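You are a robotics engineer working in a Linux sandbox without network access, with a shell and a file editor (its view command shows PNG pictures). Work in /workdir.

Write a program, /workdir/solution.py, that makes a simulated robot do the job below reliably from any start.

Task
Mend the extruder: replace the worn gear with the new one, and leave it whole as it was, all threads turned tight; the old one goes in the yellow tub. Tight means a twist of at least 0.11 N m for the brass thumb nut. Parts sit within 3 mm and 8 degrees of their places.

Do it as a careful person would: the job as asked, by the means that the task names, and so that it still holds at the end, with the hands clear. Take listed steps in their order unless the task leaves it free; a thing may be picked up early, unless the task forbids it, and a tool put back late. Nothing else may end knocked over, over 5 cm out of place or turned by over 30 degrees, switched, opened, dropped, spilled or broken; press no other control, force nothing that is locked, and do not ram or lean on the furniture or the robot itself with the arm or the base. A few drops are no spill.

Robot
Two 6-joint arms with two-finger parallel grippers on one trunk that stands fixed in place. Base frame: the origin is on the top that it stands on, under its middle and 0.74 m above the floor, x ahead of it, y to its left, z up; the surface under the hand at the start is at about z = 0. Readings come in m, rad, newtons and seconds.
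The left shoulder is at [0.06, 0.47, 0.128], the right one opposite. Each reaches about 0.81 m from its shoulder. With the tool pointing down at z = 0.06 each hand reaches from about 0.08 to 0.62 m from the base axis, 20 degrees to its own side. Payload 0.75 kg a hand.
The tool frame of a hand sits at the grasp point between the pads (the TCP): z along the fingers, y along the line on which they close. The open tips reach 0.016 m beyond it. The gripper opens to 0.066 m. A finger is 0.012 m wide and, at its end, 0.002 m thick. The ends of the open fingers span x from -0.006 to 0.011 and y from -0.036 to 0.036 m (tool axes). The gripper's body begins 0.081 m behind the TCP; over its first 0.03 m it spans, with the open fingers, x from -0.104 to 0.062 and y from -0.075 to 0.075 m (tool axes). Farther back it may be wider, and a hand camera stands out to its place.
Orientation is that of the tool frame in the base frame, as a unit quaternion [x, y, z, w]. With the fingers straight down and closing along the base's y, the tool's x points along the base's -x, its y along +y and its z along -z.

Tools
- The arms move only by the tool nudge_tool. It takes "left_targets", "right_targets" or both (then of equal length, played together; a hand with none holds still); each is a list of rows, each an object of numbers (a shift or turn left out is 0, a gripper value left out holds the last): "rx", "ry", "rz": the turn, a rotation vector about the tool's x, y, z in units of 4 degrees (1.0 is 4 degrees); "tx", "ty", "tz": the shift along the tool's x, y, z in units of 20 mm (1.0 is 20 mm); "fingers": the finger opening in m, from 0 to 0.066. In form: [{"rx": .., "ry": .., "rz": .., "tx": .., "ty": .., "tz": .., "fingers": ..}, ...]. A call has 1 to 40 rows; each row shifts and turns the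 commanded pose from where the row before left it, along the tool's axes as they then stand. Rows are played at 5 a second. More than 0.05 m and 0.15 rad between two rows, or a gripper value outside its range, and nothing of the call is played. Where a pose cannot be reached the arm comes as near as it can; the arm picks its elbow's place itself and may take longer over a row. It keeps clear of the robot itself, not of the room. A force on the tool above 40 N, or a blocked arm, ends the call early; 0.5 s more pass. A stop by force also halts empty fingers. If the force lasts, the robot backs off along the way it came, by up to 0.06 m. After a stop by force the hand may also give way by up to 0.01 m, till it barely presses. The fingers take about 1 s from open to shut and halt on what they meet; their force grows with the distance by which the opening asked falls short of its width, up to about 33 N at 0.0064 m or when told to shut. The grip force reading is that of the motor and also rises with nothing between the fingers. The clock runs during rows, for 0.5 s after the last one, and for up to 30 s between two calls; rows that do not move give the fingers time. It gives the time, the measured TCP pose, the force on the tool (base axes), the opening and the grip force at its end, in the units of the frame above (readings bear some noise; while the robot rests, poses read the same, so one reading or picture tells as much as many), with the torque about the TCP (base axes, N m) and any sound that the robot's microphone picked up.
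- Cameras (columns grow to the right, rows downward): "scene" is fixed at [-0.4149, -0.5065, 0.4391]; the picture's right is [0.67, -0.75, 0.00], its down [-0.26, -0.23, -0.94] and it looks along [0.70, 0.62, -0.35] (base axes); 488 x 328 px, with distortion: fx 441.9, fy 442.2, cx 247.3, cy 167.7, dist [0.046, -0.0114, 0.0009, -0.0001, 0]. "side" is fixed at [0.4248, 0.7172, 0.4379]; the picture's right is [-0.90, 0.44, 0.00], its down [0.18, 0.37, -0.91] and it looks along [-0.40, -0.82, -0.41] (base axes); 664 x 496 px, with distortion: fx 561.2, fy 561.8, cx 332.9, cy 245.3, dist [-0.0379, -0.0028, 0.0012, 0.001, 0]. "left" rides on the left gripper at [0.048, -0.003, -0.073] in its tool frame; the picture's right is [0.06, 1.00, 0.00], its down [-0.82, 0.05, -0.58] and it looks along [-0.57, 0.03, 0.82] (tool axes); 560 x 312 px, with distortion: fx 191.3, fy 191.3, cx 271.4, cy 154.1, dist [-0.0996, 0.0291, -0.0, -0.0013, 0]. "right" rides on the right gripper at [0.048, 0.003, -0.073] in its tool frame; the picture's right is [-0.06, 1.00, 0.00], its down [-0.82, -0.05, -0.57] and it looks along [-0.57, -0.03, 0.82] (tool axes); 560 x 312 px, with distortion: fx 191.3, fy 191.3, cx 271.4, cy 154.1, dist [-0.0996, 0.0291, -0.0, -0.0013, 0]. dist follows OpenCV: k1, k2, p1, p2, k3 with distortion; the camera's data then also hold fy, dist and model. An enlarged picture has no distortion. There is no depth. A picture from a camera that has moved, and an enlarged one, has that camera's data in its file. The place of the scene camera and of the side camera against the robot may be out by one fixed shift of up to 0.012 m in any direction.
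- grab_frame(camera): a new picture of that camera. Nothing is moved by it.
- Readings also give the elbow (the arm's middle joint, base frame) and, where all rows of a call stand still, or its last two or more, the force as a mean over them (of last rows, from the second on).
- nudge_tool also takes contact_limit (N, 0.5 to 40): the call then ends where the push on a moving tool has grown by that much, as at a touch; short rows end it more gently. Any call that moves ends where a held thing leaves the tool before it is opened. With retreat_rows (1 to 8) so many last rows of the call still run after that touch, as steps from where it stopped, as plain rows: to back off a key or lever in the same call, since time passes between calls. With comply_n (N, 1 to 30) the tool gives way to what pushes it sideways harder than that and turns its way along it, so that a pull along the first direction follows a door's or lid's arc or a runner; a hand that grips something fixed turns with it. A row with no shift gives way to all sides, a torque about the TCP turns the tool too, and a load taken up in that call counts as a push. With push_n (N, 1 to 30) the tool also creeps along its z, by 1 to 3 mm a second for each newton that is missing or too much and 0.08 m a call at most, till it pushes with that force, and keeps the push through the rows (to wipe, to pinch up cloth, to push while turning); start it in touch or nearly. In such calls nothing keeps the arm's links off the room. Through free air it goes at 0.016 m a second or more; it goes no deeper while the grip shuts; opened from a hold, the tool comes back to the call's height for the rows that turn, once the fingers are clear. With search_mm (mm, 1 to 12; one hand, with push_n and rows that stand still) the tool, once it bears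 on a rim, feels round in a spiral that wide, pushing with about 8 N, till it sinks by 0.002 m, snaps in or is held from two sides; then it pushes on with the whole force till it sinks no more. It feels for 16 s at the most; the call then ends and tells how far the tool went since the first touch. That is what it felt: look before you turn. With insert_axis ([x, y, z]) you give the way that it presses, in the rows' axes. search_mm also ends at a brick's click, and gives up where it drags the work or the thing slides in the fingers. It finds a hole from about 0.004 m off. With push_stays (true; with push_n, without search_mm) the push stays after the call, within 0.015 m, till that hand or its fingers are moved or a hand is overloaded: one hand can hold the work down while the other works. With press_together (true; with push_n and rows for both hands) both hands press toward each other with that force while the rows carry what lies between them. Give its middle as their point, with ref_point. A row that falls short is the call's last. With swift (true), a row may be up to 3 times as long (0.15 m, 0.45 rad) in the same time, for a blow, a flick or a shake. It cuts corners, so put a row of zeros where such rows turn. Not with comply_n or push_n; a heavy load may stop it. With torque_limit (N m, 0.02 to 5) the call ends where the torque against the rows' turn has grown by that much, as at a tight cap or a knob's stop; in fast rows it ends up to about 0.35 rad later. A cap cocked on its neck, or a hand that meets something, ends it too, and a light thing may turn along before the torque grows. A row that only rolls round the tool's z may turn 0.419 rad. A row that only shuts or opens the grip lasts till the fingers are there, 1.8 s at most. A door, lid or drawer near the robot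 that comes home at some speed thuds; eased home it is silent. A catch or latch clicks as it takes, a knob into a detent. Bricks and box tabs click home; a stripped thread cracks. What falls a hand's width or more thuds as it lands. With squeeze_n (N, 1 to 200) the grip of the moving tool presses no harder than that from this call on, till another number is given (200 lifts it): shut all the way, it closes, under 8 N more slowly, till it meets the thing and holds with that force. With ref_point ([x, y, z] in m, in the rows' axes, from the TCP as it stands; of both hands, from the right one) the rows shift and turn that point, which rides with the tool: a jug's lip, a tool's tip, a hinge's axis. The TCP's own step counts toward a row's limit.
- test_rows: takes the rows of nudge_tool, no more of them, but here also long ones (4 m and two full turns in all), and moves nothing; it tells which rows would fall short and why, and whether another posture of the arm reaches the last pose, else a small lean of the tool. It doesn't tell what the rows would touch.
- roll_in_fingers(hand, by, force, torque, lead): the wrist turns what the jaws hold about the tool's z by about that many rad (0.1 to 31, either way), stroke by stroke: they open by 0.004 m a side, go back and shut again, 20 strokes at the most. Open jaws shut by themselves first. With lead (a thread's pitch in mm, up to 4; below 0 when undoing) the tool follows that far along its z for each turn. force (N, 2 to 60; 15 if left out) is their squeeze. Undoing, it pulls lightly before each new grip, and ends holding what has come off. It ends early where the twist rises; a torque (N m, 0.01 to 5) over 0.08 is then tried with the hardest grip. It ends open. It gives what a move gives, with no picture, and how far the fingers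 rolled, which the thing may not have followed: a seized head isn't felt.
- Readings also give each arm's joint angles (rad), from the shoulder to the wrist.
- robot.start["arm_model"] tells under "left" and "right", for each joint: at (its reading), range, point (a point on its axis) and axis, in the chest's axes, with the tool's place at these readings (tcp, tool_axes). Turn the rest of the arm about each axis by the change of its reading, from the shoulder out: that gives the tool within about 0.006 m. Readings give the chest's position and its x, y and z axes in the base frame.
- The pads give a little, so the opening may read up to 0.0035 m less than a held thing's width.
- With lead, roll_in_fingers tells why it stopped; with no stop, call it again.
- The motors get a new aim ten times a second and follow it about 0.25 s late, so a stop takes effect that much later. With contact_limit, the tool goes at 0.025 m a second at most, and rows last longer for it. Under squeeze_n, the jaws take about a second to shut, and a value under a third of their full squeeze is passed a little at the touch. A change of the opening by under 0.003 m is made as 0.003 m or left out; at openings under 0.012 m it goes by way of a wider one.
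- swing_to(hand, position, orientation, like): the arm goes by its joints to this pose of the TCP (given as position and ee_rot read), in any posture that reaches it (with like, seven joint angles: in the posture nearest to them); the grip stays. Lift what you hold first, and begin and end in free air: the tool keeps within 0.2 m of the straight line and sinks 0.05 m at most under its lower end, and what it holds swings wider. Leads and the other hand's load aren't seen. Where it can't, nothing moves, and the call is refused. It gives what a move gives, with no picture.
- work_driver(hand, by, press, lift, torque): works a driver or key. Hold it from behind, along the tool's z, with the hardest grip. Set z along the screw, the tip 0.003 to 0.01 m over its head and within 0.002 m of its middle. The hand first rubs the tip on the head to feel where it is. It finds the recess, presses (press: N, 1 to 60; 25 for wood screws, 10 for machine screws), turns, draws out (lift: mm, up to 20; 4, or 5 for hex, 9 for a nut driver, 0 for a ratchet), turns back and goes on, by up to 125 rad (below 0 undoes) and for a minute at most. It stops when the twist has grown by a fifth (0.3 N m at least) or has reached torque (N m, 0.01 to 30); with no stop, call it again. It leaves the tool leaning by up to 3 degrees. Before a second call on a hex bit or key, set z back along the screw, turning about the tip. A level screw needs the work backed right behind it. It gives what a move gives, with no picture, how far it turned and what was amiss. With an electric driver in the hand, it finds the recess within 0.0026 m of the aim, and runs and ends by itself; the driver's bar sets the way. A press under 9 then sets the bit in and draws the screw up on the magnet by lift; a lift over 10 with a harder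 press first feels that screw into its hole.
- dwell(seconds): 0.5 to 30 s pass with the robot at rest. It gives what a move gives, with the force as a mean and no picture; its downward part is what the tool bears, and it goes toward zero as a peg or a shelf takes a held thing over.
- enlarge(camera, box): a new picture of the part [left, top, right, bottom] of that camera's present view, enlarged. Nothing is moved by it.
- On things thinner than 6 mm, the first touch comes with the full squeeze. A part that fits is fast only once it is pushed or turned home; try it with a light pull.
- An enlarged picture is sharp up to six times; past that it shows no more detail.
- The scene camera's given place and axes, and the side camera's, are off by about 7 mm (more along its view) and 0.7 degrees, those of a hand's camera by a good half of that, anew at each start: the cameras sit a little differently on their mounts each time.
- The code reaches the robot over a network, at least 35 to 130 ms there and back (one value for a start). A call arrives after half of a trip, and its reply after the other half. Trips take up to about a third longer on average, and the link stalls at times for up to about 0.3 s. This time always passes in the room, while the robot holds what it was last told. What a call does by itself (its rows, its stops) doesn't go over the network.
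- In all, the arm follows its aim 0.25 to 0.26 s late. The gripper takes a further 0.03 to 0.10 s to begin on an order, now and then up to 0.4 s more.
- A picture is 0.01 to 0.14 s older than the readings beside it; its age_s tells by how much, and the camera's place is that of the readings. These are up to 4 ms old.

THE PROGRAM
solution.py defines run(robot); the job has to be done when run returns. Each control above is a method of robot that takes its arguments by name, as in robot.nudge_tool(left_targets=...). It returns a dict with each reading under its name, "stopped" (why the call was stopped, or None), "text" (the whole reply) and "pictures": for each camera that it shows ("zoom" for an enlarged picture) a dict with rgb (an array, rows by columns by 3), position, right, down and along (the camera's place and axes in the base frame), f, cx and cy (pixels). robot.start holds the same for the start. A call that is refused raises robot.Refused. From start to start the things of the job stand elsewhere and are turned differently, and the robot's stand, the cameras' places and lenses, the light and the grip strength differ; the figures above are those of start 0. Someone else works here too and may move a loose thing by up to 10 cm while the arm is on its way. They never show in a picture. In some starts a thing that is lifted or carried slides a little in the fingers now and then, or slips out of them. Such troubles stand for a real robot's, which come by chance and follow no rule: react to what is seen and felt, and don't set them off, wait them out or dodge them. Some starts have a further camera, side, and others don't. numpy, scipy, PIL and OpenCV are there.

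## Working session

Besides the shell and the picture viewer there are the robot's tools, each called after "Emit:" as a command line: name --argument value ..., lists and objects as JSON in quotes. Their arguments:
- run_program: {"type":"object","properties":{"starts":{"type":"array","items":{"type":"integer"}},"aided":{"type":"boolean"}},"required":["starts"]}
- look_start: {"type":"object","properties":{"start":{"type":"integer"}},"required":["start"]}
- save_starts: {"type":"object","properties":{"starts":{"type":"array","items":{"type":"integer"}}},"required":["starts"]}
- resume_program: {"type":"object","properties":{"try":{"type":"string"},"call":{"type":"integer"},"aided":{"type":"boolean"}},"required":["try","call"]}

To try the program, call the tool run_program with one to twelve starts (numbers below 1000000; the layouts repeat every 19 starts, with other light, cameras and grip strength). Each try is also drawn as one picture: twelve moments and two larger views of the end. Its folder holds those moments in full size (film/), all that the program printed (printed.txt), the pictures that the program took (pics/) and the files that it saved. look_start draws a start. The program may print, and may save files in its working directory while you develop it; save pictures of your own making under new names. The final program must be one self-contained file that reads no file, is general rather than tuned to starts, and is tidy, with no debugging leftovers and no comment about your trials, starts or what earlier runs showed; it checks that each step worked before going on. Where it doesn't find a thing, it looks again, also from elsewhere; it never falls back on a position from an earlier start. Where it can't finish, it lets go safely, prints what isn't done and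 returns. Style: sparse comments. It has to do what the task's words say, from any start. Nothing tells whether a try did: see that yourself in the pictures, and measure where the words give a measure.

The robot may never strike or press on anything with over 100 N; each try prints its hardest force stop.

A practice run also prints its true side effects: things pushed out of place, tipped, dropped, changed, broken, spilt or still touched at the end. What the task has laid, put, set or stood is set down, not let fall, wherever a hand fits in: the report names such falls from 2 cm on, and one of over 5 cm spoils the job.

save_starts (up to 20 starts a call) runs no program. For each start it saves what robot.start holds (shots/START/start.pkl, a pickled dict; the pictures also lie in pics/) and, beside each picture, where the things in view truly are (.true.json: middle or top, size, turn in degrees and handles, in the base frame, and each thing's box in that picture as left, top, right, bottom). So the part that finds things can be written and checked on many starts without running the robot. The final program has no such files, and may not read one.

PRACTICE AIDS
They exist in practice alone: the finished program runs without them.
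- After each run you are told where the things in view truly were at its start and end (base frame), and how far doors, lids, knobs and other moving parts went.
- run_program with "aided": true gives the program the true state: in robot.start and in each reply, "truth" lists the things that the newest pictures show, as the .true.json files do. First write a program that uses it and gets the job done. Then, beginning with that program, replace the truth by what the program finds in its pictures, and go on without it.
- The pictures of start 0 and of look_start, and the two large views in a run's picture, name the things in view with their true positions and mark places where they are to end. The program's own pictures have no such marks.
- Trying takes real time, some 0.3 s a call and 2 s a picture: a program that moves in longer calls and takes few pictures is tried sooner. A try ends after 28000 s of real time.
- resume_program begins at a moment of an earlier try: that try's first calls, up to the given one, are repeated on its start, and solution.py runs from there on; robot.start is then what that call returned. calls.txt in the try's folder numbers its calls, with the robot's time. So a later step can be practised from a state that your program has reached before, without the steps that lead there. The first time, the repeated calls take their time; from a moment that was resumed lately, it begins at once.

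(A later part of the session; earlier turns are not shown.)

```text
truly, at the end (base frame, m): extruder motor middle [0.211, 0.018, 0.053], turned -101.0 degrees; idler lever middle [0.201, 0.004, 0.06], turned -101.0 degrees; aluminium spacer middle [0.199, 0.036, 0.06], turned -101.0 degrees; heat sink middle [0.211, 0.018, 0.076], turned -102.0 degrees; cooling fan middle [0.211, 0.018, 0.087], turned -101.0 degrees; fan guard middle [0.211, 0.018, 0.095], turned -101.0 degrees; new gear middle [0.211, 0.018, 0.06], turned -68.0 degrees; brass thumb nut middle [0.199, 0.036, 0.104], turned 156.0 degrees; brass thumb nut middle [0.223, 0.0, 0.104], turned 169.0 degrees; worn gear middle [0.205, -0.282, 0.012], turned -163.0 degrees; yellow tub top [0.203, -0.288, 0.004], turned -64.0 degrees; yellow tub middle [0.203, -0.288, 0.015], turned -64.0 degrees; teal t-shirt middle [0.357, -0.552, 0.048], its own corners (two of the hem, then the upper outer ends) [[0.263, -0.561, 0.007], [0.367, -0.534, 0.006], [0.276, -0.682, 0.016], [0.288, -0.493, 0.005]], the middle of its top edge [0.467, -0.585, 0.009], 12% lying open; spare part dish middle [0.162, 0.193, 0.006], turned -73.0 degrees; wash basket middle [0.365, -0.575, 0.043], turned -90.0 degrees
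 c596  is_home L thumb nut
 865 c597   p140 extruder ok sh 0.88 n 253 (204.3 11.9 -0.1 y78.1 t0.4) d [-0.08 -0.22 -0.07 -0.15  0.22  0.36]
 865 c598   p141 thumb nut ok sh 0.94 n 90 (192.4 30.6 97.6 y78.1 t0.4) d [-0.43  0.02 -0.16  0.04 -0.02  0.  ]
 865 c598   -> True
 871 c601 END
                                                                                                                                                                                                                                                                                                                                                                                                                                                                                                                                                                                                                                                                                                                                                                                                                                                                                                                                                                                                                                                                                                                                                                                                                                                                                                                                                                                                                                                                                                                                                                                                                                                                                                                                                                                                                                                                                                                                                                                                                                                                                                                                                                                                   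                                                                                     
 871 c601 END

start 65: the program ran to its end; ended at 867 s after 649 calls; force stops 0; side effects: none; picture: runs/024_start65/film.png
truly, at the start (base frame, m): extruder motor middle [0.142, -0.092, 0.053], turned -136.0 degrees; idler lever middle [0.125, -0.097, 0.06], turned -136.0 degrees; aluminium spacer middle [0.142, -0.07, 0.06], turned -136.0 degrees; heat sink middle [0.142, -0.092, 0.076], turned -136.0 degrees; cooling fan middle [0.142, -0.092, 0.087], turned -136.0 degrees; fan guard middle [0.142, -0.092, 0.095], turned -136.0 degrees; new gear middle [0.123, 0.233, 0.012], turned -98.0 degrees; brass thumb nut middle [0.142, -0.07, 0.104], turned -136.0 degrees; brass thumb nut middle [0.141, -0.114, 0.104], turned -136.0 degrees; yellow tub top [0.14, -0.29, 0.004], turned -68.0 degrees; teal t-shirt middle [0.307, -0.602, 0.048], its own corners (two of the hem, then the upper outer ends) [[0.213, -0.611, 0.007], [0.318, -0.583, 0.006], [0.227, -0.732, 0.016], [0.238, -0.543, 0.005]], the middle of its top edge [0.418, -0.635, 0.009], 12% lying open; wash basket middle [0.315, -0.625, 0.043], turned -90.0 degrees; extruder leaflet middle [0.391, -0.142, 0.133], turned -100.0 degrees; yellow tub middle [0.14, -0.29, 0.015], turned -68.0 degrees
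truly, at the end (base frame, m): extruder motor middle [0.142, -0.092, 0.053], turned -136.0 degrees; idler lever middle [0.125, -0.098, 0.06], turned -136.0 degrees; aluminium spacer middle [0.142, -0.07, 0.06], turned -136.0 degrees; heat sink middle [0.142, -0.092, 0.076], turned -136.0 degrees; cooling fan middle [0.142, -0.092, 0.087], turned -136.0 degrees; fan guard middle [0.142, -0.092, 0.095], turned -136.0 degrees; new gear middle [0.142, -0.092, 0.06], turned -45.0 degrees; brass thumb nut middle [0.142, -0.07, 0.104], turned -163.0 degrees; brass thumb nut middle [0.141, -0.114, 0.104], turned 43.0 degrees; worn gear middle [0.141, -0.287, 0.012], turned -148.0 degrees; yellow tub top [0.14, -0.289, 0.004], turned -68.0 degrees; yellow tub middle [0.14, -0.289, 0.015], turned -68.0 degrees; spare part dish middle [0.123, 0.233, 0.006], turned -98.0 degrees; teal t-shirt middle [0.307, -0.602, 0.048], its own corners (two of the hem, then the upper outer ends) [[0.213, -0.611, 0.007], [0.318, -0.583, 0.006], [0.227, -0.732, 0.016], [0.238, -0.543, 0.005]], the middle of its top edge [0.418, -0.635, 0.009], 12% lying open; extruder leaflet middle [0.391, -0.142, 0.133], turned -100.0 degrees; wash basket middle [0.315, -0.625, 0.043], turned -90.0 degrees
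43.6 t0.2) d [ 0.91 -0.48  0.09 -0.12 -0.41 -0.15]
 859 c645   p153 thumb nut ok sh 0.99 n 95 (142.7 -69.4 96.9 y43.6 t0.2) d [-0.2  -0.3  -0.84  0.01 -0.03  0.  ]
 859 c645   -> True
 866 c649 END
                                                                                                                                                                                                                                                                                                                                                                                                                                                                                                                                                                                                                                                                                                                                                                                                                                                                                                                                                                                                                                                                                                                                                                                                                                                                                                                                                                                                                                                                                                                                                                                                                                                                                                                                                                                                                                                                                                                                                                                                                                                                                                                                                                                                                                                                                        
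 407 c272  MOVED new gear (128.8 229.4 4.7 y-8.0 t0.0) -> (158.1 200.8 0.7 y-8.0 t0.0)
 866 c649 END

start 67: the program ran to its end; ended at 801 s after 603 calls; force stops 0; side effects: none; picture: runs/024_start67/film.png
truly, at the start (base frame, m): extruder motor middle [0.206, 0.101, 0.053], turned -94.0 degrees; idler lever middle [0.198, 0.086, 0.06], turned -94.0 degrees; aluminium spacer middle [0.192, 0.118, 0.06], turned -94.0 degrees; heat sink middle [0.207, 0.101, 0.076], turned -94.0 degrees; cooling fan middle [0.207, 0.101, 0.087], turned -94.0 degrees; fan guard middle [0.207, 0.101, 0.095], turned -94.0 degrees; new gear middle [0.333, 0.263, 0.012], turned -105.0 degrees; brass thumb nut middle [0.192, 0.118, 0.104], turned -94.0 degrees; brass thumb nut middle [0.221, 0.085, 0.104], turned -94.0 degrees; worn gear middle [0.207, 0.101, 0.06], turned -94.0 degrees; yellow tub top [0.256, -0.229, 0.004], turned -51.0 degrees; extruder leaflet middle [0.509, -0.059, 0.133], turned -96.0 degrees; yellow tub middle [0.256, -0.229, 0.015], turned -51.0 degrees; spare part dish middle [0.333, 0.263, 0.006], turned -105.0 degrees
truly, at the end (base frame, m): extruder motor middle [0.207, 0.102, 0.053], turned -93.0 degrees; idler lever middle [0.199, 0.087, 0.06], turned -94.0 degrees; aluminium spacer middle [0.192, 0.118, 0.06], turned -93.0 degrees; heat sink middle [0.208, 0.102, 0.076], turned -94.0 degrees; cooling fan middle [0.207, 0.102, 0.087], turned -93.0 degrees; fan guard middle [0.207, 0.102, 0.095], turned -93.0 degrees; new gear middle [0.207, 0.102, 0.06], turned -135.0 degrees; brass thumb nut middle [0.193, 0.118, 0.104], turned 158.0 degrees; brass thumb nut middle [0.222, 0.085, 0.104], turned 179.0 degrees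; worn gear middle [0.26, -0.226, 0.012], turned -69.0 degrees; yellow tub top [0.256, -0.228, 0.004], turned -51.0 degrees; yellow tub middle [0.256, -0.228, 0.015], turned -51.0 degrees; spare part dish middle [0.333, 0.263, 0.006], turned -105.0 degrees; teal t-shirt middle [0.407, -0.552, 0.048], its own corners (two of the hem, then the upper outer ends) [[0.313, -0.561, 0.007], [0.417, -0.534, 0.006], [0.326, -0.682, 0.016], [0.338, -0.493, 0.005]], the middle of its top edge [0.517, -0.585, 0.009], 12% lying open; wash basket middle [0.415, -0.575, 0.043], turned -90.0 degrees
598  is_home L thumb nut
 797 c599   p142 extruder ok sh 0.82 n 263 (212.0 105.4 -0.3 y87.7 t0.2) d [-0.83 -0.07  0.48 -0.15  0.01  0.3 ]
 797 c600   p143 thumb nut ok sh 0.94 n 90 (197.2 121.2 97.6 y87.7 t0.2) d [-0.2   0.28 -0.16  0.03 -0.03 -0.  ]
 797 c600   -> True
 801 c603 END
                                                                                                                                                                                                                                                                                                                                                                                                                                                                                                                                                                                                                                                                                                                                                                                                                                                                                                                                                                                                                                                                                                                                                                                                                                                                                                                                                                                                                                                                                                                                                                                    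                                                                                                                                                                                                                                                                                                                                                                                                                                                                                                                                                                                                                                                                                                    
 801 c603 END

start 68: the program ran to its end; ended at 874 s after 689 calls; force stops 0; side effects: none; picture: runs/024_start68/film.png
truly, at the start (base frame, m): extruder motor middle [0.165, -0.022, 0.053], turned -130.0 degrees; idler lever middle [0.15, -0.029, 0.06], turned -130.0 degrees; aluminium spacer middle [0.163, 0.0, 0.06], turned -130.0 degrees; heat sink middle [0.165, -0.022, 0.076], turned -130.0 degrees; cooling fan middle [0.165, -0.022, 0.087], turned -130.0 degrees; fan guard middle [0.165, -0.022, 0.095], turned -130.0 degrees; new gear middle [0.299, 0.299, 0.012], turned -64.0 degrees; brass thumb nut middle [0.163, 0.0, 0.104], turned -130.0 degrees; brass thumb nut middle [0.167, -0.044, 0.104], turned -130.0 degrees; worn gear middle [0.165, -0.022, 0.06], turned -130.0 degrees; yellow tub top [0.287, -0.234, 0.004], turned -106.0 degrees; yellow tub middle [0.287, -0.234, 0.015], turned -106.0 degrees; extruder leaflet middle [0.498, -0.073, 0.133], turned -90.0 degrees; spare part dish middle [0.299, 0.299, 0.006], turned -64.0 degrees; teal t-shirt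 middle [0.407, -0.552, 0.048], its own corners (two of the hem, then the upper outer ends) [[0.313, -0.561, 0.007], [0.417, -0.534, 0.006], [0.326, -0.682, 0.016], [0.338, -0.493, 0.005]], the middle of its top edge [0.517, -0.585, 0.009], 12% lying open
truly, at the end (base frame, m): extruder motor middle [0.165, -0.022, 0.053], turned -130.0 degrees; idler lever middle [0.15, -0.029, 0.06], turned -130.0 degrees; aluminium spacer middle [0.164, 0.001, 0.06], turned -130.0 degrees; heat sink middle [0.166, -0.021, 0.076], turned -130.0 degrees; cooling fan middle [0.166, -0.022, 0.087], turned -130.0 degrees; fan guard middle [0.182, -0.021, 0.095], turned -119.0 degrees; new gear middle [0.166, -0.022, 0.06], turned -126.0 degrees; brass thumb nut middle [0.25, -0.12, 0.007], turned -163.0 degrees; brass thumb nut middle [0.283, -0.017, 0.007], turned 142.0 degrees; worn gear middle [0.288, -0.232, 0.012], turned -169.0 degrees; yellow tub top [0.287, -0.234, 0.004], turned -106.0 degrees; yellow tub middle [0.287, -0.234, 0.015], turned -106.0 degrees; spare part dish middle [0.299, 0.299, 0.006], turned -64.0 degrees; extruder leaflet middle [0.498, -0.073, 0.133], turned -90.0 degrees; teal t-shirt middle [0.407, -0.552, 0.048], its own corners (two of the hem, then the upper outer ends) [[0.313, -0.561, 0.007], [0.417, -0.534, 0.006], [0.326, -0.682, 0.016], [0.338, -0.493, 0.005]], the middle of its top edge [0.517, -0.585, 0.009], 12% lying open; wash basket middle [0.415, -0.575, 0.043], turned -90.0 degrees
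                                                                                                                                                                                                                                                                                                                                                                                                                                                                                                                                                                                                                                                                                                                                                                                                                                                                                                                                                                                                                                                                                                                                                                                                                                                                                                                                                                                                                                                                                                                                                                                                                                                              
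0 c559   TRUE extruder motor [0.165, -0.022, 0.053] -130.0 tilt 0
 740 c559   TRUE fan guard [0.182, -0.021, 0.095] -119.0 tilt 0
 740 c559   found (161.6 -20.8 130.2 y51.0 t0.0) False
 740 c559 DROP guard from (161.6 -20.8 130.2 y51.0 t0.0) stand (162.9 -22.4 0.6 y51.4 t1.0)
 806 c624   TROUBLE the guard is nowhere to be seen
 806 c624   TRUE extruder motor [0.165, -0.022, 0.053] -130.0 tilt 0
 806 c624   TRUE fan guard [0.182, -0.021, 0.095] -119.0 tilt 0
 806 c624   found (161.6 -20.8 130.2 y51.0 t0.0) False
 806 c624 DROP guard from (161.6 -20.8 130.2 y51.0 t0.0) stand (162.9 -22.4 0.6 y51.4 t1.0)
 871 c689   TROUBLE the guard is nowhere to be seen
 871 c689   TRUE extruder motor [0.165, -0.022, 0.053] -130.0 tilt 0
 871 c689   TRUE fan guard [0.182, -0.021, 0.095] -119.0 tilt 0
 871 c689   found (161.6 -20.8 130.2 y51.0 t0.0) False
<run_path>.Trouble: the guard is nowhere to be seen

start 69: the program ran to its end; ended at 1011 s after 755 calls; force stops 0; side effects: none; picture: runs/024_start69/film.png
truly, at the start (base frame, m): extruder motor middle [0.139, -0.086, 0.053], turned -84.0 degrees; idler lever middle [0.133, -0.102, 0.06], turned -84.0 degrees; aluminium spacer middle [0.122, -0.072, 0.06], turned -84.0 degrees; heat sink middle [0.139, -0.086, 0.076], turned -84.0 degrees; cooling fan middle [0.139, -0.086, 0.087], turned -84.0 degrees; fan guard middle [0.139, -0.086, 0.095], turned -84.0 degrees; new gear middle [0.223, 0.251, 0.012], turned -110.0 degrees; brass thumb nut middle [0.122, -0.072, 0.104], turned -84.0 degrees; brass thumb nut middle [0.156, -0.1, 0.104], turned -84.0 degrees; worn gear middle [0.139, -0.086, 0.06], turned -84.0 degrees; yellow tub top [0.253, -0.291, 0.004], turned -97.0 degrees; extruder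 leaflet middle [0.486, -0.039, 0.133], turned -81.0 degrees; yellow tub middle [0.253, -0.291, 0.015], turned -97.0 degrees; teal t-shirt middle [0.407, -0.552, 0.048], its own corners (two of the hem, then the upper outer ends) [[0.313, -0.561, 0.007], [0.417, -0.534, 0.006], [0.326, -0.682, 0.016], [0.338, -0.493, 0.005]], the middle of its top edge [0.517, -0.585, 0.009], 12% lying open; spare part dish middle [0.223, 0.251, 0.006], turned -110.0 degrees; wash basket middle [0.415, -0.575, 0.043], turned -90.0 degrees
truly, at the end (base frame, m): extruder motor middle [0.14, -0.086, 0.053], turned -85.0 degrees; idler lever middle [0.133, -0.102, 0.06], turned -85.0 degrees; aluminium spacer middle [0.123, -0.072, 0.06], turned -85.0 degrees; heat sink middle [0.14, -0.086, 0.076], turned -85.0 degrees; cooling fan middle [0.14, -0.086, 0.087], turned -85.0 degrees; fan guard middle [0.139, -0.086, 0.095], turned -85.0 degrees; new gear middle [0.14, -0.086, 0.06], turned -96.0 degrees; brass thumb nut middle [0.123, -0.072, 0.104], turned -127.0 degrees; brass thumb nut middle [0.156, -0.1, 0.104], turned -121.0 degrees; worn gear middle [0.255, -0.287, 0.012], turned -175.0 degrees; yellow tub top [0.253, -0.291, 0.004], turned -97.0 degrees; yellow tub middle [0.253, -0.291, 0.015], turned -97.0 degrees; spare part dish middle [0.223, 0.251, 0.006], turned -110.0 degrees; teal t-shirt middle [0.407, -0.552, 0.048], its own corners (two of the hem, then the upper outer ends) [[0.313, -0.561, 0.007], [0.417, -0.534, 0.006], [0.326, -0.682, 0.016], [0.338, -0.493, 0.005]], the middle of its top edge [0.517, -0.585, 0.009], 12% lying open; wash basket middle [0.415, -0.575, 0.043], turned -90.0 degrees
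73.0 -97.4 97.1 y-84.4 t0.4) d [-0.12  0.35 -0.82  0.02 -0.03  0.  ]
1005 c751   -> True
1011 c755 END
                                                                                                                                                                                                                                                                                                                                                                                                                                                                                                                                                                                                                                                                                                                                                                                                                                                                                                                                                                                                                                                                                                                                                                                                                                                                                                                                                                                                                                                                                                                                                                                                                                                                                                                                                                                                                                                                                                                                                                                                                                                                                                                                                                                                                                                                                        
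 485 c321  MOVED new gear (264.6 -10.8 -1.7 y-36.8 t0.0) -> (278.4 -59.2 -1.0 y-36.8 t0.0)
 496 c331  MOVED new gear (280.6 -59.2 -3.0 y-36.8 t0.0) -> (326.8 -59.7 -2.1 y-36.8 t0.0)
1011 c755 END

start 70: the program ran to its end; ended at 850 s after 630 calls; force stops 0; side effects: none; picture: runs/024_start70/film.png
truly, at the start (base frame, m): extruder motor middle [0.123, 0.114, 0.053], turned -92.0 degrees; idler lever middle [0.115, 0.099, 0.06], turned -92.0 degrees; aluminium spacer middle [0.108, 0.13, 0.06], turned -92.0 degrees; heat sink middle [0.123, 0.114, 0.076], turned -92.0 degrees; cooling fan middle [0.123, 0.114, 0.087], turned -92.0 degrees; fan guard middle [0.123, 0.114, 0.095], turned -92.0 degrees; new gear middle [0.212, 0.288, 0.012], turned -86.0 degrees; brass thumb nut middle [0.108, 0.13, 0.104], turned -92.0 degrees; brass thumb nut middle [0.138, 0.098, 0.104], turned -92.0 degrees; worn gear middle [0.123, 0.114, 0.06], turned -92.0 degrees; yellow tub top [0.256, -0.253, 0.004], turned -87.0 degrees; teal t-shirt middle [0.357, -0.502, 0.048], its own corners (two of the hem, then the upper outer ends) [[0.263, -0.511, 0.007], [0.367, -0.484, 0.006], [0.276, -0.632, 0.016], [0.288, -0.443, 0.005]], the middle of its top edge [0.467, -0.535, 0.009], 12% lying open; wash basket middle [0.365, -0.525, 0.043], turned -90.0 degrees; yellow tub middle [0.256, -0.253, 0.015], turned -87.0 degrees; spare part dish middle [0.212, 0.288, 0.006], turned -86.0 degrees; extruder leaflet middle [0.454, 0.056, 0.133], turned -89.0 degrees
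truly, at the end (base frame, m): extruder motor middle [0.124, 0.114, 0.053], turned -92.0 degrees; idler lever middle [0.116, 0.099, 0.06], turned -92.0 degrees; aluminium spacer middle [0.109, 0.131, 0.06], turned -92.0 degrees; heat sink middle [0.124, 0.114, 0.076], turned -92.0 degrees; cooling fan middle [0.124, 0.114, 0.087], turned -92.0 degrees; fan guard middle [0.124, 0.114, 0.095], turned -92.0 degrees; new gear middle [0.124, 0.114, 0.06], turned -89.0 degrees; brass thumb nut middle [0.109, 0.13, 0.104], turned -145.0 degrees; brass thumb nut middle [0.139, 0.099, 0.104], turned -177.0 degrees; worn gear middle [0.257, -0.248, 0.012], turned 18.0 degrees; yellow tub top [0.256, -0.252, 0.004], turned -87.0 degrees; spare part dish middle [0.212, 0.288, 0.006], turned -86.0 degrees; teal t-shirt middle [0.357, -0.502, 0.048], its own corners (two of the hem, then the upper outer ends) [[0.263, -0.511, 0.007], [0.367, -0.484, 0.006], [0.276, -0.632, 0.016], [0.288, -0.443, 0.005]], the middle of its top edge [0.467, -0.535, 0.009], 12% lying open; yellow tub middle [0.256, -0.252, 0.015], turned -87.0 degrees; wash basket middle [0.365, -0.525, 0.043], turned -90.0 degrees
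c625  is_home L thumb nut
 845 c626   p143 extruder ok sh 0.94 n 257 (121.6 112.3 0.2 y88.8 t0.6) d [-1.51  1.1   0.54  0.53  0.63 -0.01]
 845 c627   p144 thumb nut ok sh 0.93 n 89 (106.8 129.0 98.1 y88.8 t0.6) d [ 0.06  0.12 -0.04  0.03 -0.01  0.  ]
 845 c627   -> True
 850 c630 END
                                                                                                                                                                                                                                                                                                                                                                                                                                                                                                                                                                                                                                                                                                                                                                                                                                                                                                                                                                                                                                                                                                                                                                                                                                                                                                                                                                                                                                                                                                                                                                                                                                                                                                                                                                                                                                                                                                                                                                                                                                                                                                                                                                                                   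                                                                                     
 850 c630 END

start 71: the program ran to its end; ended at 857 s after 638 calls; force stops 0; side effects: none; picture: runs/024_start71/film.png
truly, at the start (base frame, m): extruder motor middle [0.178, 0.064, 0.053], turned -135.0 degrees; idler lever middle [0.162, 0.059, 0.06], turned -135.0 degrees; aluminium spacer middle [0.178, 0.086, 0.06], turned -135.0 degrees; heat sink middle [0.178, 0.064, 0.076], turned -135.0 degrees; cooling fan middle [0.178, 0.064, 0.087], turned -135.0 degrees; fan guard middle [0.178, 0.064, 0.095], turned -135.0 degrees; new gear middle [0.243, 0.247, 0.012], turned -64.0 degrees; brass thumb nut middle [0.178, 0.086, 0.104], turned -135.0 degrees; brass thumb nut middle [0.178, 0.042, 0.104], turned -135.0 degrees; yellow tub top [0.228, -0.255, 0.004], turned -116.0 degrees; extruder leaflet middle [0.457, -0.056, 0.133], turned -95.0 degrees; spare part dish middle [0.243, 0.247, 0.006], turned -64.0 degrees; yellow tub middle [0.228, -0.255, 0.015], turned -116.0 degrees
truly, at the end (base frame, m): extruder motor middle [0.178, 0.064, 0.053], turned -135.0 degrees; idler lever middle [0.162, 0.059, 0.06], turned -135.0 degrees; aluminium spacer middle [0.179, 0.086, 0.06], turned -135.0 degrees; heat sink middle [0.178, 0.065, 0.076], turned -135.0 degrees; cooling fan middle [0.179, 0.065, 0.087], turned -135.0 degrees; fan guard middle [0.179, 0.065, 0.095], turned -135.0 degrees; new gear middle [0.178, 0.064, 0.06], turned -117.0 degrees; brass thumb nut middle [0.178, 0.086, 0.104], turned 102.0 degrees; brass thumb nut middle [0.178, 0.042, 0.104], turned 105.0 degrees; worn gear middle [0.228, -0.253, 0.012], turned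 -6.0 degrees; yellow tub top [0.229, -0.253, 0.004], turned -116.0 degrees; yellow tub middle [0.229, -0.253, 0.015], turned -116.0 degrees; spare part dish middle [0.243, 0.247, 0.006], turned -64.0 degrees; teal t-shirt middle [0.357, -0.552, 0.048], its own corners (two of the hem, then the upper outer ends) [[0.263, -0.561, 0.007], [0.367, -0.534, 0.006], [0.276, -0.682, 0.016], [0.288, -0.493, 0.005]], the middle of its top edge [0.467, -0.585, 0.009], 12% lying open; wash basket middle [0.365, -0.575, 0.043], turned -90.0 degrees
2 c633  is_home L thumb nut
 852 c634   p147 extruder ok sh 0.91 n 248 (172.8 59.7 0.1 y44.7 t0.7) d [-0.77 -0.17 -0.16 -0.26  0.5   0.45]
 852 c635   p148 thumb nut ok sh 0.92 n 88 (172.9 81.9 97.4 y44.7 t0.6) d [-0.83 -0.38 -0.5   0.04  0.01 -0.  ]
 852 c635   -> True
 857 c638 END
                                                                                                                                                                                                                                                                                                                                                                                                                                                                                                                                                                                                                                                                                                                                                                                                                                                                                                                                                                                                                                                                                                                                                                                                                                                                                                                                                                                                                                                                                                                                                                                                                                    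                                                                                                                                                                                                                                                                                                                                                                                                                                                                                                                                                                                                                                                    
 857 c638 END

start 72: the program ran to its end; ended at 843 s after 625 calls; force stops 0; side effects: none; picture: runs/024_start72/film.png
truly, at the start (base frame, m): extruder motor middle [0.208, 0.029, 0.053], turned -141.0 degrees; idler lever middle [0.191, 0.025, 0.06], turned -141.0 degrees; aluminium spacer middle [0.21, 0.05, 0.06], turned -141.0 degrees; heat sink middle [0.208, 0.029, 0.076], turned -141.0 degrees; cooling fan middle [0.208, 0.029, 0.087], turned -141.0 degrees; fan guard middle [0.208, 0.029, 0.095], turned -141.0 degrees; new gear middle [0.228, 0.2, 0.012], turned -85.0 degrees; brass thumb nut middle [0.21, 0.05, 0.104], turned -141.0 degrees; brass thumb nut middle [0.205, 0.007, 0.104], turned -141.0 degrees; worn gear middle [0.208, 0.029, 0.06], turned -141.0 degrees; yellow tub top [0.234, -0.229, 0.004], turned -78.0 degrees; extruder leaflet middle [0.494, -0.062, 0.133], turned -101.0 degrees; spare part dish middle [0.228, 0.2, 0.006], turned -85.0 degrees; yellow tub middle [0.234, -0.229, 0.015], turned -78.0 degrees
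truly, at the end (base frame, m): extruder motor middle [0.207, 0.029, 0.053], turned -141.0 degrees; idler lever middle [0.19, 0.025, 0.06], turned -141.0 degrees; aluminium spacer middle [0.21, 0.05, 0.06], turned -141.0 degrees; heat sink middle [0.207, 0.028, 0.076], turned -141.0 degrees; cooling fan middle [0.208, 0.028, 0.087], turned -141.0 degrees; fan guard middle [0.207, 0.028, 0.095], turned -141.0 degrees; new gear middle [0.207, 0.029, 0.06], turned -141.0 degrees; brass thumb nut middle [0.21, 0.05, 0.104], turned 80.0 degrees; brass thumb nut middle [0.205, 0.007, 0.104], turned 76.0 degrees; worn gear middle [0.236, -0.227, 0.012], turned -160.0 degrees; yellow tub top [0.235, -0.227, 0.004], turned -78.0 degrees; yellow tub middle [0.235, -0.227, 0.015], turned -78.0 degrees; spare part dish middle [0.228, 0.2, 0.006], turned -85.0 degrees; teal t-shirt middle [0.407, -0.552, 0.048], its own corners (two of the hem, then the upper outer ends) [[0.313, -0.561, 0.007], [0.417, -0.534, 0.006], [0.326, -0.682, 0.016], [0.338, -0.493, 0.005]], the middle of its top edge [0.517, -0.585, 0.009], 12% lying open; wash basket middle [0.415, -0.575, 0.043], turned -90.0 degrees
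7 c620  is_home L thumb nut
 837 c621   p139 extruder ok sh 0.90 n 257 (221.0 28.8 0.2 y39.2 t0.4) d [-0.94  0.22  0.09 -0.03  0.6   0.36]
 837 c622   p140 thumb nut ok sh 0.95 n 91 (223.5 50.9 97.6 y39.2 t0.4) d [-0.16 -0.18 -0.43  0.03  0.02  0.  ]
 837 c622   -> True
 843 c625 END
                                                                                                                                                                                                                                                                                                                                                                                                                                                                                                                                                                                                                                                                                                                                                                                                                                                                                                                                                                                                                                                                                                                                                                                                                                                                                                                                                                                                                                                                                                                                                                                                                                                                                                                                                                                                                                                                                                                                                                                                                                                                                                                                                                                                   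                                                                                     
 843 c625 END

start 73: the program ran to its end; ended at 853 s after 644 calls; force stops 0; side effects: none; picture: runs/024_start73/film.png
truly, at the start (base frame, m): extruder motor middle [0.262, 0.004, 0.053], turned -96.0 degrees; idler lever middle [0.253, -0.01, 0.06], turned -96.0 degrees; aluminium spacer middle [0.248, 0.021, 0.06], turned -96.0 degrees; heat sink middle [0.262, 0.004, 0.076], turned -96.0 degrees; cooling fan middle [0.262, 0.004, 0.087], turned -96.0 degrees; fan guard middle [0.262, 0.004, 0.095], turned -96.0 degrees; new gear middle [0.224, 0.326, 0.012], turned -127.0 degrees; brass thumb nut middle [0.248, 0.021, 0.104], turned -96.0 degrees; brass thumb nut middle [0.275, -0.013, 0.104], turned -96.0 degrees; worn gear middle [0.262, 0.004, 0.06], turned -96.0 degrees; yellow tub top [0.168, -0.173, 0.004], turned -71.0 degrees; extruder leaflet middle [0.449, 0.023, 0.133], turned -92.0 degrees; yellow tub middle [0.168, -0.173, 0.015], turned -71.0 degrees; spare part dish middle [0.224, 0.326, 0.006], turned -127.0 degrees; teal t-shirt middle [0.357, -0.502, 0.048], its own corners (two of the hem, then the upper outer ends) [[0.263, -0.511, 0.007], [0.367, -0.484, 0.006], [0.276, -0.632, 0.016], [0.288, -0.443, 0.005]], the middle of its top edge [0.467, -0.535, 0.009], 12% lying open
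truly, at the end (base frame, m): extruder motor middle [0.262, 0.005, 0.053], turned -96.0 degrees; idler lever middle [0.253, -0.01, 0.06], turned -96.0 degrees; aluminium spacer middle [0.248, 0.022, 0.06], turned -96.0 degrees; heat sink middle [0.262, 0.005, 0.076], turned -97.0 degrees; cooling fan middle [0.262, 0.004, 0.087], turned -96.0 degrees; fan guard middle [0.262, 0.005, 0.095], turned -96.0 degrees; new gear middle [0.262, 0.005, 0.06], turned -154.0 degrees; brass thumb nut middle [0.248, 0.022, 0.104], turned 179.0 degrees; brass thumb nut middle [0.276, -0.012, 0.104], turned 168.0 degrees; worn gear middle [0.169, -0.172, 0.012], turned -147.0 degrees; yellow tub top [0.168, -0.173, 0.004], turned -71.0 degrees; spare part dish middle [0.224, 0.326, 0.006], turned -127.0 degrees; teal t-shirt middle [0.357, -0.502, 0.048], its own corners (two of the hem, then the upper outer ends) [[0.263, -0.511, 0.007], [0.367, -0.484, 0.006], [0.276, -0.632, 0.016], [0.288, -0.443, 0.005]], the middle of its top edge [0.467, -0.535, 0.009], 12% lying open; wash basket middle [0.365, -0.525, 0.043], turned -90.0 degrees; yellow tub middle [0.168, -0.173, 0.015], turned -71.0 degrees
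                                                                                                                                                                                                                                                                                                                                                                                                                                                                                                                                                                                                                                                                                                                                                                                                                                                                                                                                                                                                                                                                                                                                                                                                                                                                                                                                                                                                                                                                                                                                                                                                                                                                                                                                                                                                                                                                                                                                                                                                                                                                                                                                             
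 424 c287  TROUBLE the heat sink has slipped out of the fingers
 424 c287 DROP heat sink from (129.9 28.1 31.7 y98.5 t0.0) stand (254.1 1.3 1.3 y83.4 t0.4)
 430 c292  MOVED heat sink (129.9 28.1 31.7 y98.5 t0.0) -> (127.3 22.9 3.5 y98.5 t0.0)
 430 c292   TRUE extruder motor [0.262, 0.005, 0.053] -96.0 tilt 0
 430 c292   TRUE heat sink [0.133, 0.031, 0.006] -81.0 tilt 0
 430 c292   found (127.3 22.9 3.5 y98.5 t0.0) False
 853 c644 END

start 74: the program ran to its end; ended at 790 s after 582 calls; force stops 0; side effects: none; picture: runs/024_start74/film.png
truly, at the start (base frame, m): extruder motor middle [0.236, -0.04, 0.053], turned -111.0 degrees; idler lever middle [0.223, -0.052, 0.06], turned -111.0 degrees; aluminium spacer middle [0.227, -0.02, 0.06], turned -111.0 degrees; heat sink middle [0.236, -0.04, 0.076], turned -111.0 degrees; cooling fan middle [0.236, -0.04, 0.087], turned -111.0 degrees; fan guard middle [0.236, -0.04, 0.095], turned -111.0 degrees; new gear middle [0.14, 0.269, 0.012], turned -122.0 degrees; brass thumb nut middle [0.227, -0.02, 0.104], turned -111.0 degrees; brass thumb nut middle [0.245, -0.06, 0.104], turned -111.0 degrees; worn gear middle [0.236, -0.04, 0.06], turned -111.0 degrees; extruder leaflet middle [0.42, -0.02, 0.133], turned -91.0 degrees; yellow tub middle [0.175, -0.246, 0.015], turned -65.0 degrees; spare part dish middle [0.14, 0.269, 0.006], turned -122.0 degrees; teal t-shirt middle [0.307, -0.552, 0.048], its own corners (two of the hem, then the upper outer ends) [[0.213, -0.561, 0.007], [0.317, -0.534, 0.006], [0.226, -0.682, 0.016], [0.238, -0.493, 0.005]], the middle of its top edge [0.417, -0.585, 0.009], 12% lying open; wash basket middle [0.315, -0.575, 0.043], turned -90.0 degrees
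truly, at the end (base frame, m): extruder motor middle [0.236, -0.04, 0.053], turned -110.0 degrees; idler lever middle [0.223, -0.052, 0.06], turned -110.0 degrees; aluminium spacer middle [0.227, -0.02, 0.06], turned -110.0 degrees; heat sink middle [0.236, -0.04, 0.076], turned -110.0 degrees; cooling fan middle [0.237, -0.04, 0.087], turned -110.0 degrees; fan guard middle [0.237, -0.04, 0.095], turned -110.0 degrees; new gear middle [0.236, -0.04, 0.06], turned -123.0 degrees; brass thumb nut middle [0.227, -0.02, 0.104], turned -173.0 degrees; brass thumb nut middle [0.245, -0.06, 0.104], turned -142.0 degrees; worn gear middle [0.177, -0.242, 0.012], turned -149.0 degrees; yellow tub top [0.175, -0.246, 0.004], turned -65.0 degrees; teal t-shirt middle [0.307, -0.552, 0.048], its own corners (two of the hem, then the upper outer ends) [[0.213, -0.561, 0.007], [0.317, -0.534, 0.006], [0.226, -0.682, 0.016], [0.238, -0.493, 0.005]], the middle of its top edge [0.417, -0.585, 0.009], 12% lying open; spare part dish middle [0.14, 0.269, 0.006], turned -122.0 degrees; yellow tub middle [0.175, -0.246, 0.015], turned -65.0 degrees; wash basket middle [0.315, -0.575, 0.043], turned -90.0 degrees
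576  is_home R thumb nut
 782 c577   p137 extruder ok sh 0.91 n 210 (237.6 -36.3 -0.1 y69.8 t0.4) d [ 0.13 -0.97 -0.59 -0.52 -0.4   0.07]
 782 c578   p138 thumb nut ok sh 1.00 n 96 (227.8 -16.0 97.1 y69.8 t0.4) d [-0.22  0.04 -0.57  0.01 -0.04 -0.  ]
 782 c578   -> True
 790 c582 END
                                                                                                                                                                                                                                                                                                                                                                                                                                                                                                                                                                                                                                                                                                                                                                                                                                                                                                                                                                                                                                                                                                                                                                                                                                                                                                                                                                                                                                                                                                                                                                                                                                                                                                                                                                                                                                                                                                                                                                                                                                                                                                                                                                                                   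                                                                                     
 790 c582 END
```

```bash
cd /workdir && grep -n -B8 -A14 -m1 'DROP' runs/024_start68/printed.txt | cut -c1-170; echo; awk '$1>=470 && $1<=512' runs/024_start69/printed.txt | cut -c1-170 | head -60; cat dev/show.py
```

```text
258- 543 c378  p092 guard ok sh 0.94 n 152 (143.9 -180.6 0.9 y74.7 t0.2) d [-0.08 -0.18 -0.16  0.14 -0.2   0.05]
259- 547 c381  settle 3 True [ 1.03  0.43  0.97 -0.07 -0.29  0.16]
260- 550 c384  descend 3 [1.17 0.49 0.3 ]
261- 550 c384  grip R guard (143.9 -180.6 0.9 y74.7 t0.0)
262- 552 c385   -> True w 41.6 F [1.6 3.2 1.1] held (2.0 0.0 17.4 y-0.0 t179.8)
263- 554 c387  p093 guard ok sh 0.99 n 142 (143.4 -178.5 31.5 y74.7 t0.6) d [ 0.94 -0.06 -0.45  0.56 -0.16  0.04]
264- 554 c387 put_on R guard
265- 558 c389  TROUBLE the guard has slipped out of the fingers
266: 558 c389 DROP guard from (161.6 -20.8 130.2 y51.0 t0.0) stand (163.6 -22.1 -0.2 y50.9 t0.1)
267- 558 c389 recover R guard
268- 559 c390  STOPPED right stopped in row 1 (right hand): the held thing left the tool; the commanded pose is now the measured one F [0.7 3.5 1.9] w 0.0
269- 562 c393  is_home R guard
270- 562 c394   p094 extruder FAIL sh 0.55 n 133 (163.3 -22.2 1.0 y51.3 t0.3) d [-0.29  0.21  1.15 -0.32  0.16  0.46]
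271- 562 c395   p095 guard FAIL sh 0.19 n 24 (154.4 -20.6 92.1 y51.2 t0.1) d [-4.49  8.17  0.32  0.07  0.02  0.31]
272- 562 c395   -> False
273- 564 c397  is_home R guard
274- 564 c398   p096 extruder ok sh 0.80 n 98 (164.2 -21.5 1.2 y51.2 t0.6) d [ 0.86 -0.04  1.44 -0.14 -0.52  0.31]
275- 564 c399   p097 guard FAIL sh 0.45 n 17 (160.6 -30.3 94.4 y51.2 t0.6) d [-7.95 -2.95  1.32  0.    0.02  0.01]
276- 564 c399   -> False
277- 566 c400  is_home R guard
278- 566 c401   p098 extruder ok sh 0.67 n 172 (163.1 -22.4 0.6 y51.4 t1.1) d [-1.23  0.33 -0.58 -0.36 -0.32  0.27]
279- 566 c402   p099 guard FAIL sh 0.34 n 42 (160.8 -23.2 93.1 y52.6 t1.0) d [-0.52  0.42  0.59 -0.06  0.03  1.17]
280- 566 c402   -> False

 472 c312  heading_for R new gear
 472 c312   -> 113 aside 47
 478 c315  p070 new gear ok sh 0.95 n 113 (264.6 -10.8 -1.7 y-36.8 t0.8) d [-1.36  1.76 -2.96  0.44  0.63 -0.  ]
 480 c317  p071 new gear FAIL sh 0.00 n 0 (256.4 -13.4 -1.7 y-36.8 t0.0) d [-5. -7. -0.  0. -0. -0.]
 480 c317  find R new gear (264.6 -10.8 0.0 y-36.8 t0.0) 120
 485 c321   p073 new gear ok sh 0.68 n 81 (278.4 -59.2 -1.0 y-36.8 t0.3) d [-1.97 -0.51 -0.98  0.31  0.07  0.  ]
 485 c321  MOVED new gear (264.6 -10.8 -1.7 y-36.8 t0.0) -> (278.4 -59.2 -1.0 y-36.8 t0.0)
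 485 c321  heading_for R new gear
 485 c321   -> 98 aside 35
 489 c324  p074 new gear ok sh 0.66 n 81 (280.6 -59.2 -3.0 y-36.8 t0.5) d [ 1.82  1.32 -2.04  0.44 -0.21  0.  ]
 491 c326  p075 new gear FAIL sh 0.59 n 71 (280.5 -59.2 -4.6 y-36.8 t0.2) d [-0.12 -0.02 -1.6   0.18 -0.12 -0.  ]
 491 c326  find R new gear (280.6 -59.2 0.0 y-36.8 t0.0) 120
 496 c330   p077 new gear FAIL sh 0.60 n 72 (279.0 -60.1 -2.2 y-36.8 t0.3) d [-0.73  1.31 -2.22  0.31 -0.15 -0.  ]
 496 c331   p078 new gear ok sh 0.98 n 112 (326.8 -59.7 -2.1 y-36.8 t0.5) d [ 1.22  0.31 -2.12  0.52 -0.01  0.  ]
 496 c331  MOVED new gear (280.6 -59.2 -3.0 y-36.8 t0.0) -> (326.8 -59.7 -2.1 y-36.8 t0.0)
 496 c331  heading_for R new gear
 496 c331   -> 98 aside 41
 500 c334  p079 new gear ok sh 0.95 n 116 (326.0 -60.1 -1.8 y-36.8 t0.7) d [-0.38 -0.8   0.32  0.59  0.33  0.  ]
 502 c336  p080 new gear ok sh 0.97 n 117 (326.0 -60.7 -0.7 y-36.8 t0.1) d [ 0.4  -0.44  1.14  0.08  0.05 -0.  ]
 503 c337  settle 1 True [-0.52 -0.89 -0.86 -0.01 -0.07  0.29]
 505 c338  descend 1 [-1.29 -1.37  0.48]
 505 c338  grip R new gear (326.0 -60.7 -0.7 y-36.8 t0.0)
 506 c339   -> True w 11.1 F [-0.6 -0.9  0. ] held (5.0 0.0 23.3 y135.0 t179.8)
 507 c341  p081 new gear ok sh 0.84 n 59 (326.7 -61.4 23.0 y-36.8 t0.7) d [-0.36  0.56  0.01 -0.01  0.02 -0.  ]
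 507 c341 put_on R new gear
 512 c344  p082 extruder ok sh 0.82 n 168 (155.2 -83.6 0.3 y-84.5 t0.1) d [ 0.2  -0.37  0.33 -0.07  0.07 -0.07]
 485 c321  MOVED new gear (264.6 -10.8 -1.7 y-36.8 t0.0) -> (278.4 -59.2 -1.0 y-36.8 t0.0)
 496 c331  MOVED new gear (280.6 -59.2 -3.0 y-36.8 t0.0) -> (326.8 -59.7 -2.1 y-36.8 t0.0)
# show.py out cols scale dir:n ...   draws the fit of the match on picture n
exec(open('/workdir/dev/util.py').read())
out,cols,s=sys.argv[1],int(sys.argv[2]),float(sys.argv[3]); ims=[]
for a in sys.argv[4:]:
    d,ns=a.split(':'); d=glob.glob('/workdir/runs/'+d.replace('_','_start'))[0]
    for n in ns.split(','):
        raw=n.endswith('r'); n=int(n.rstrip('r')); r=rload('%s/p%03d.pkl'%(d,n)); v=r['v']; ms=glob.glob('%s/m%03d_*.pkl'%(d,n)); im=bgr(v,s)
        txt='%s p%d'%(d[-8:],n)
        if ms and not raw:
            m=pickle.load(open(ms[-1],'rb')); t=m['guess'] if m['got'] is None else m['got']
            boxes=m['boxes']+[(inv(t)@b,lo,hi) for b,lo,hi in m['hiding']]
            im=draw(v,inv(v.pose)@t,m['edges'].astype(float),s,boxes,v.mask,im); txt+=' '+m['name']+(' ok' if m['ok'] else ' FAIL')
        cv2.putText(im,txt,(4,14),0,0.5,(0,255,255)); 
        ims.append(im if not ims else cv2.resize(im,ims[0].shape[1::-1]))
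cv2.imwrite(out,grid(ims,cols))
```

```bash
cd /workdir && python3 dev/show.py pics/m.png 3 0.8 024_69:72r,73,74,75r,78,80r 024_68:94r,96r,98r && python3 -c "
import cv2; print(cv2.imread('/workdir/pics/m.png').shape)"
```

```text
(750, 1344, 3)
```

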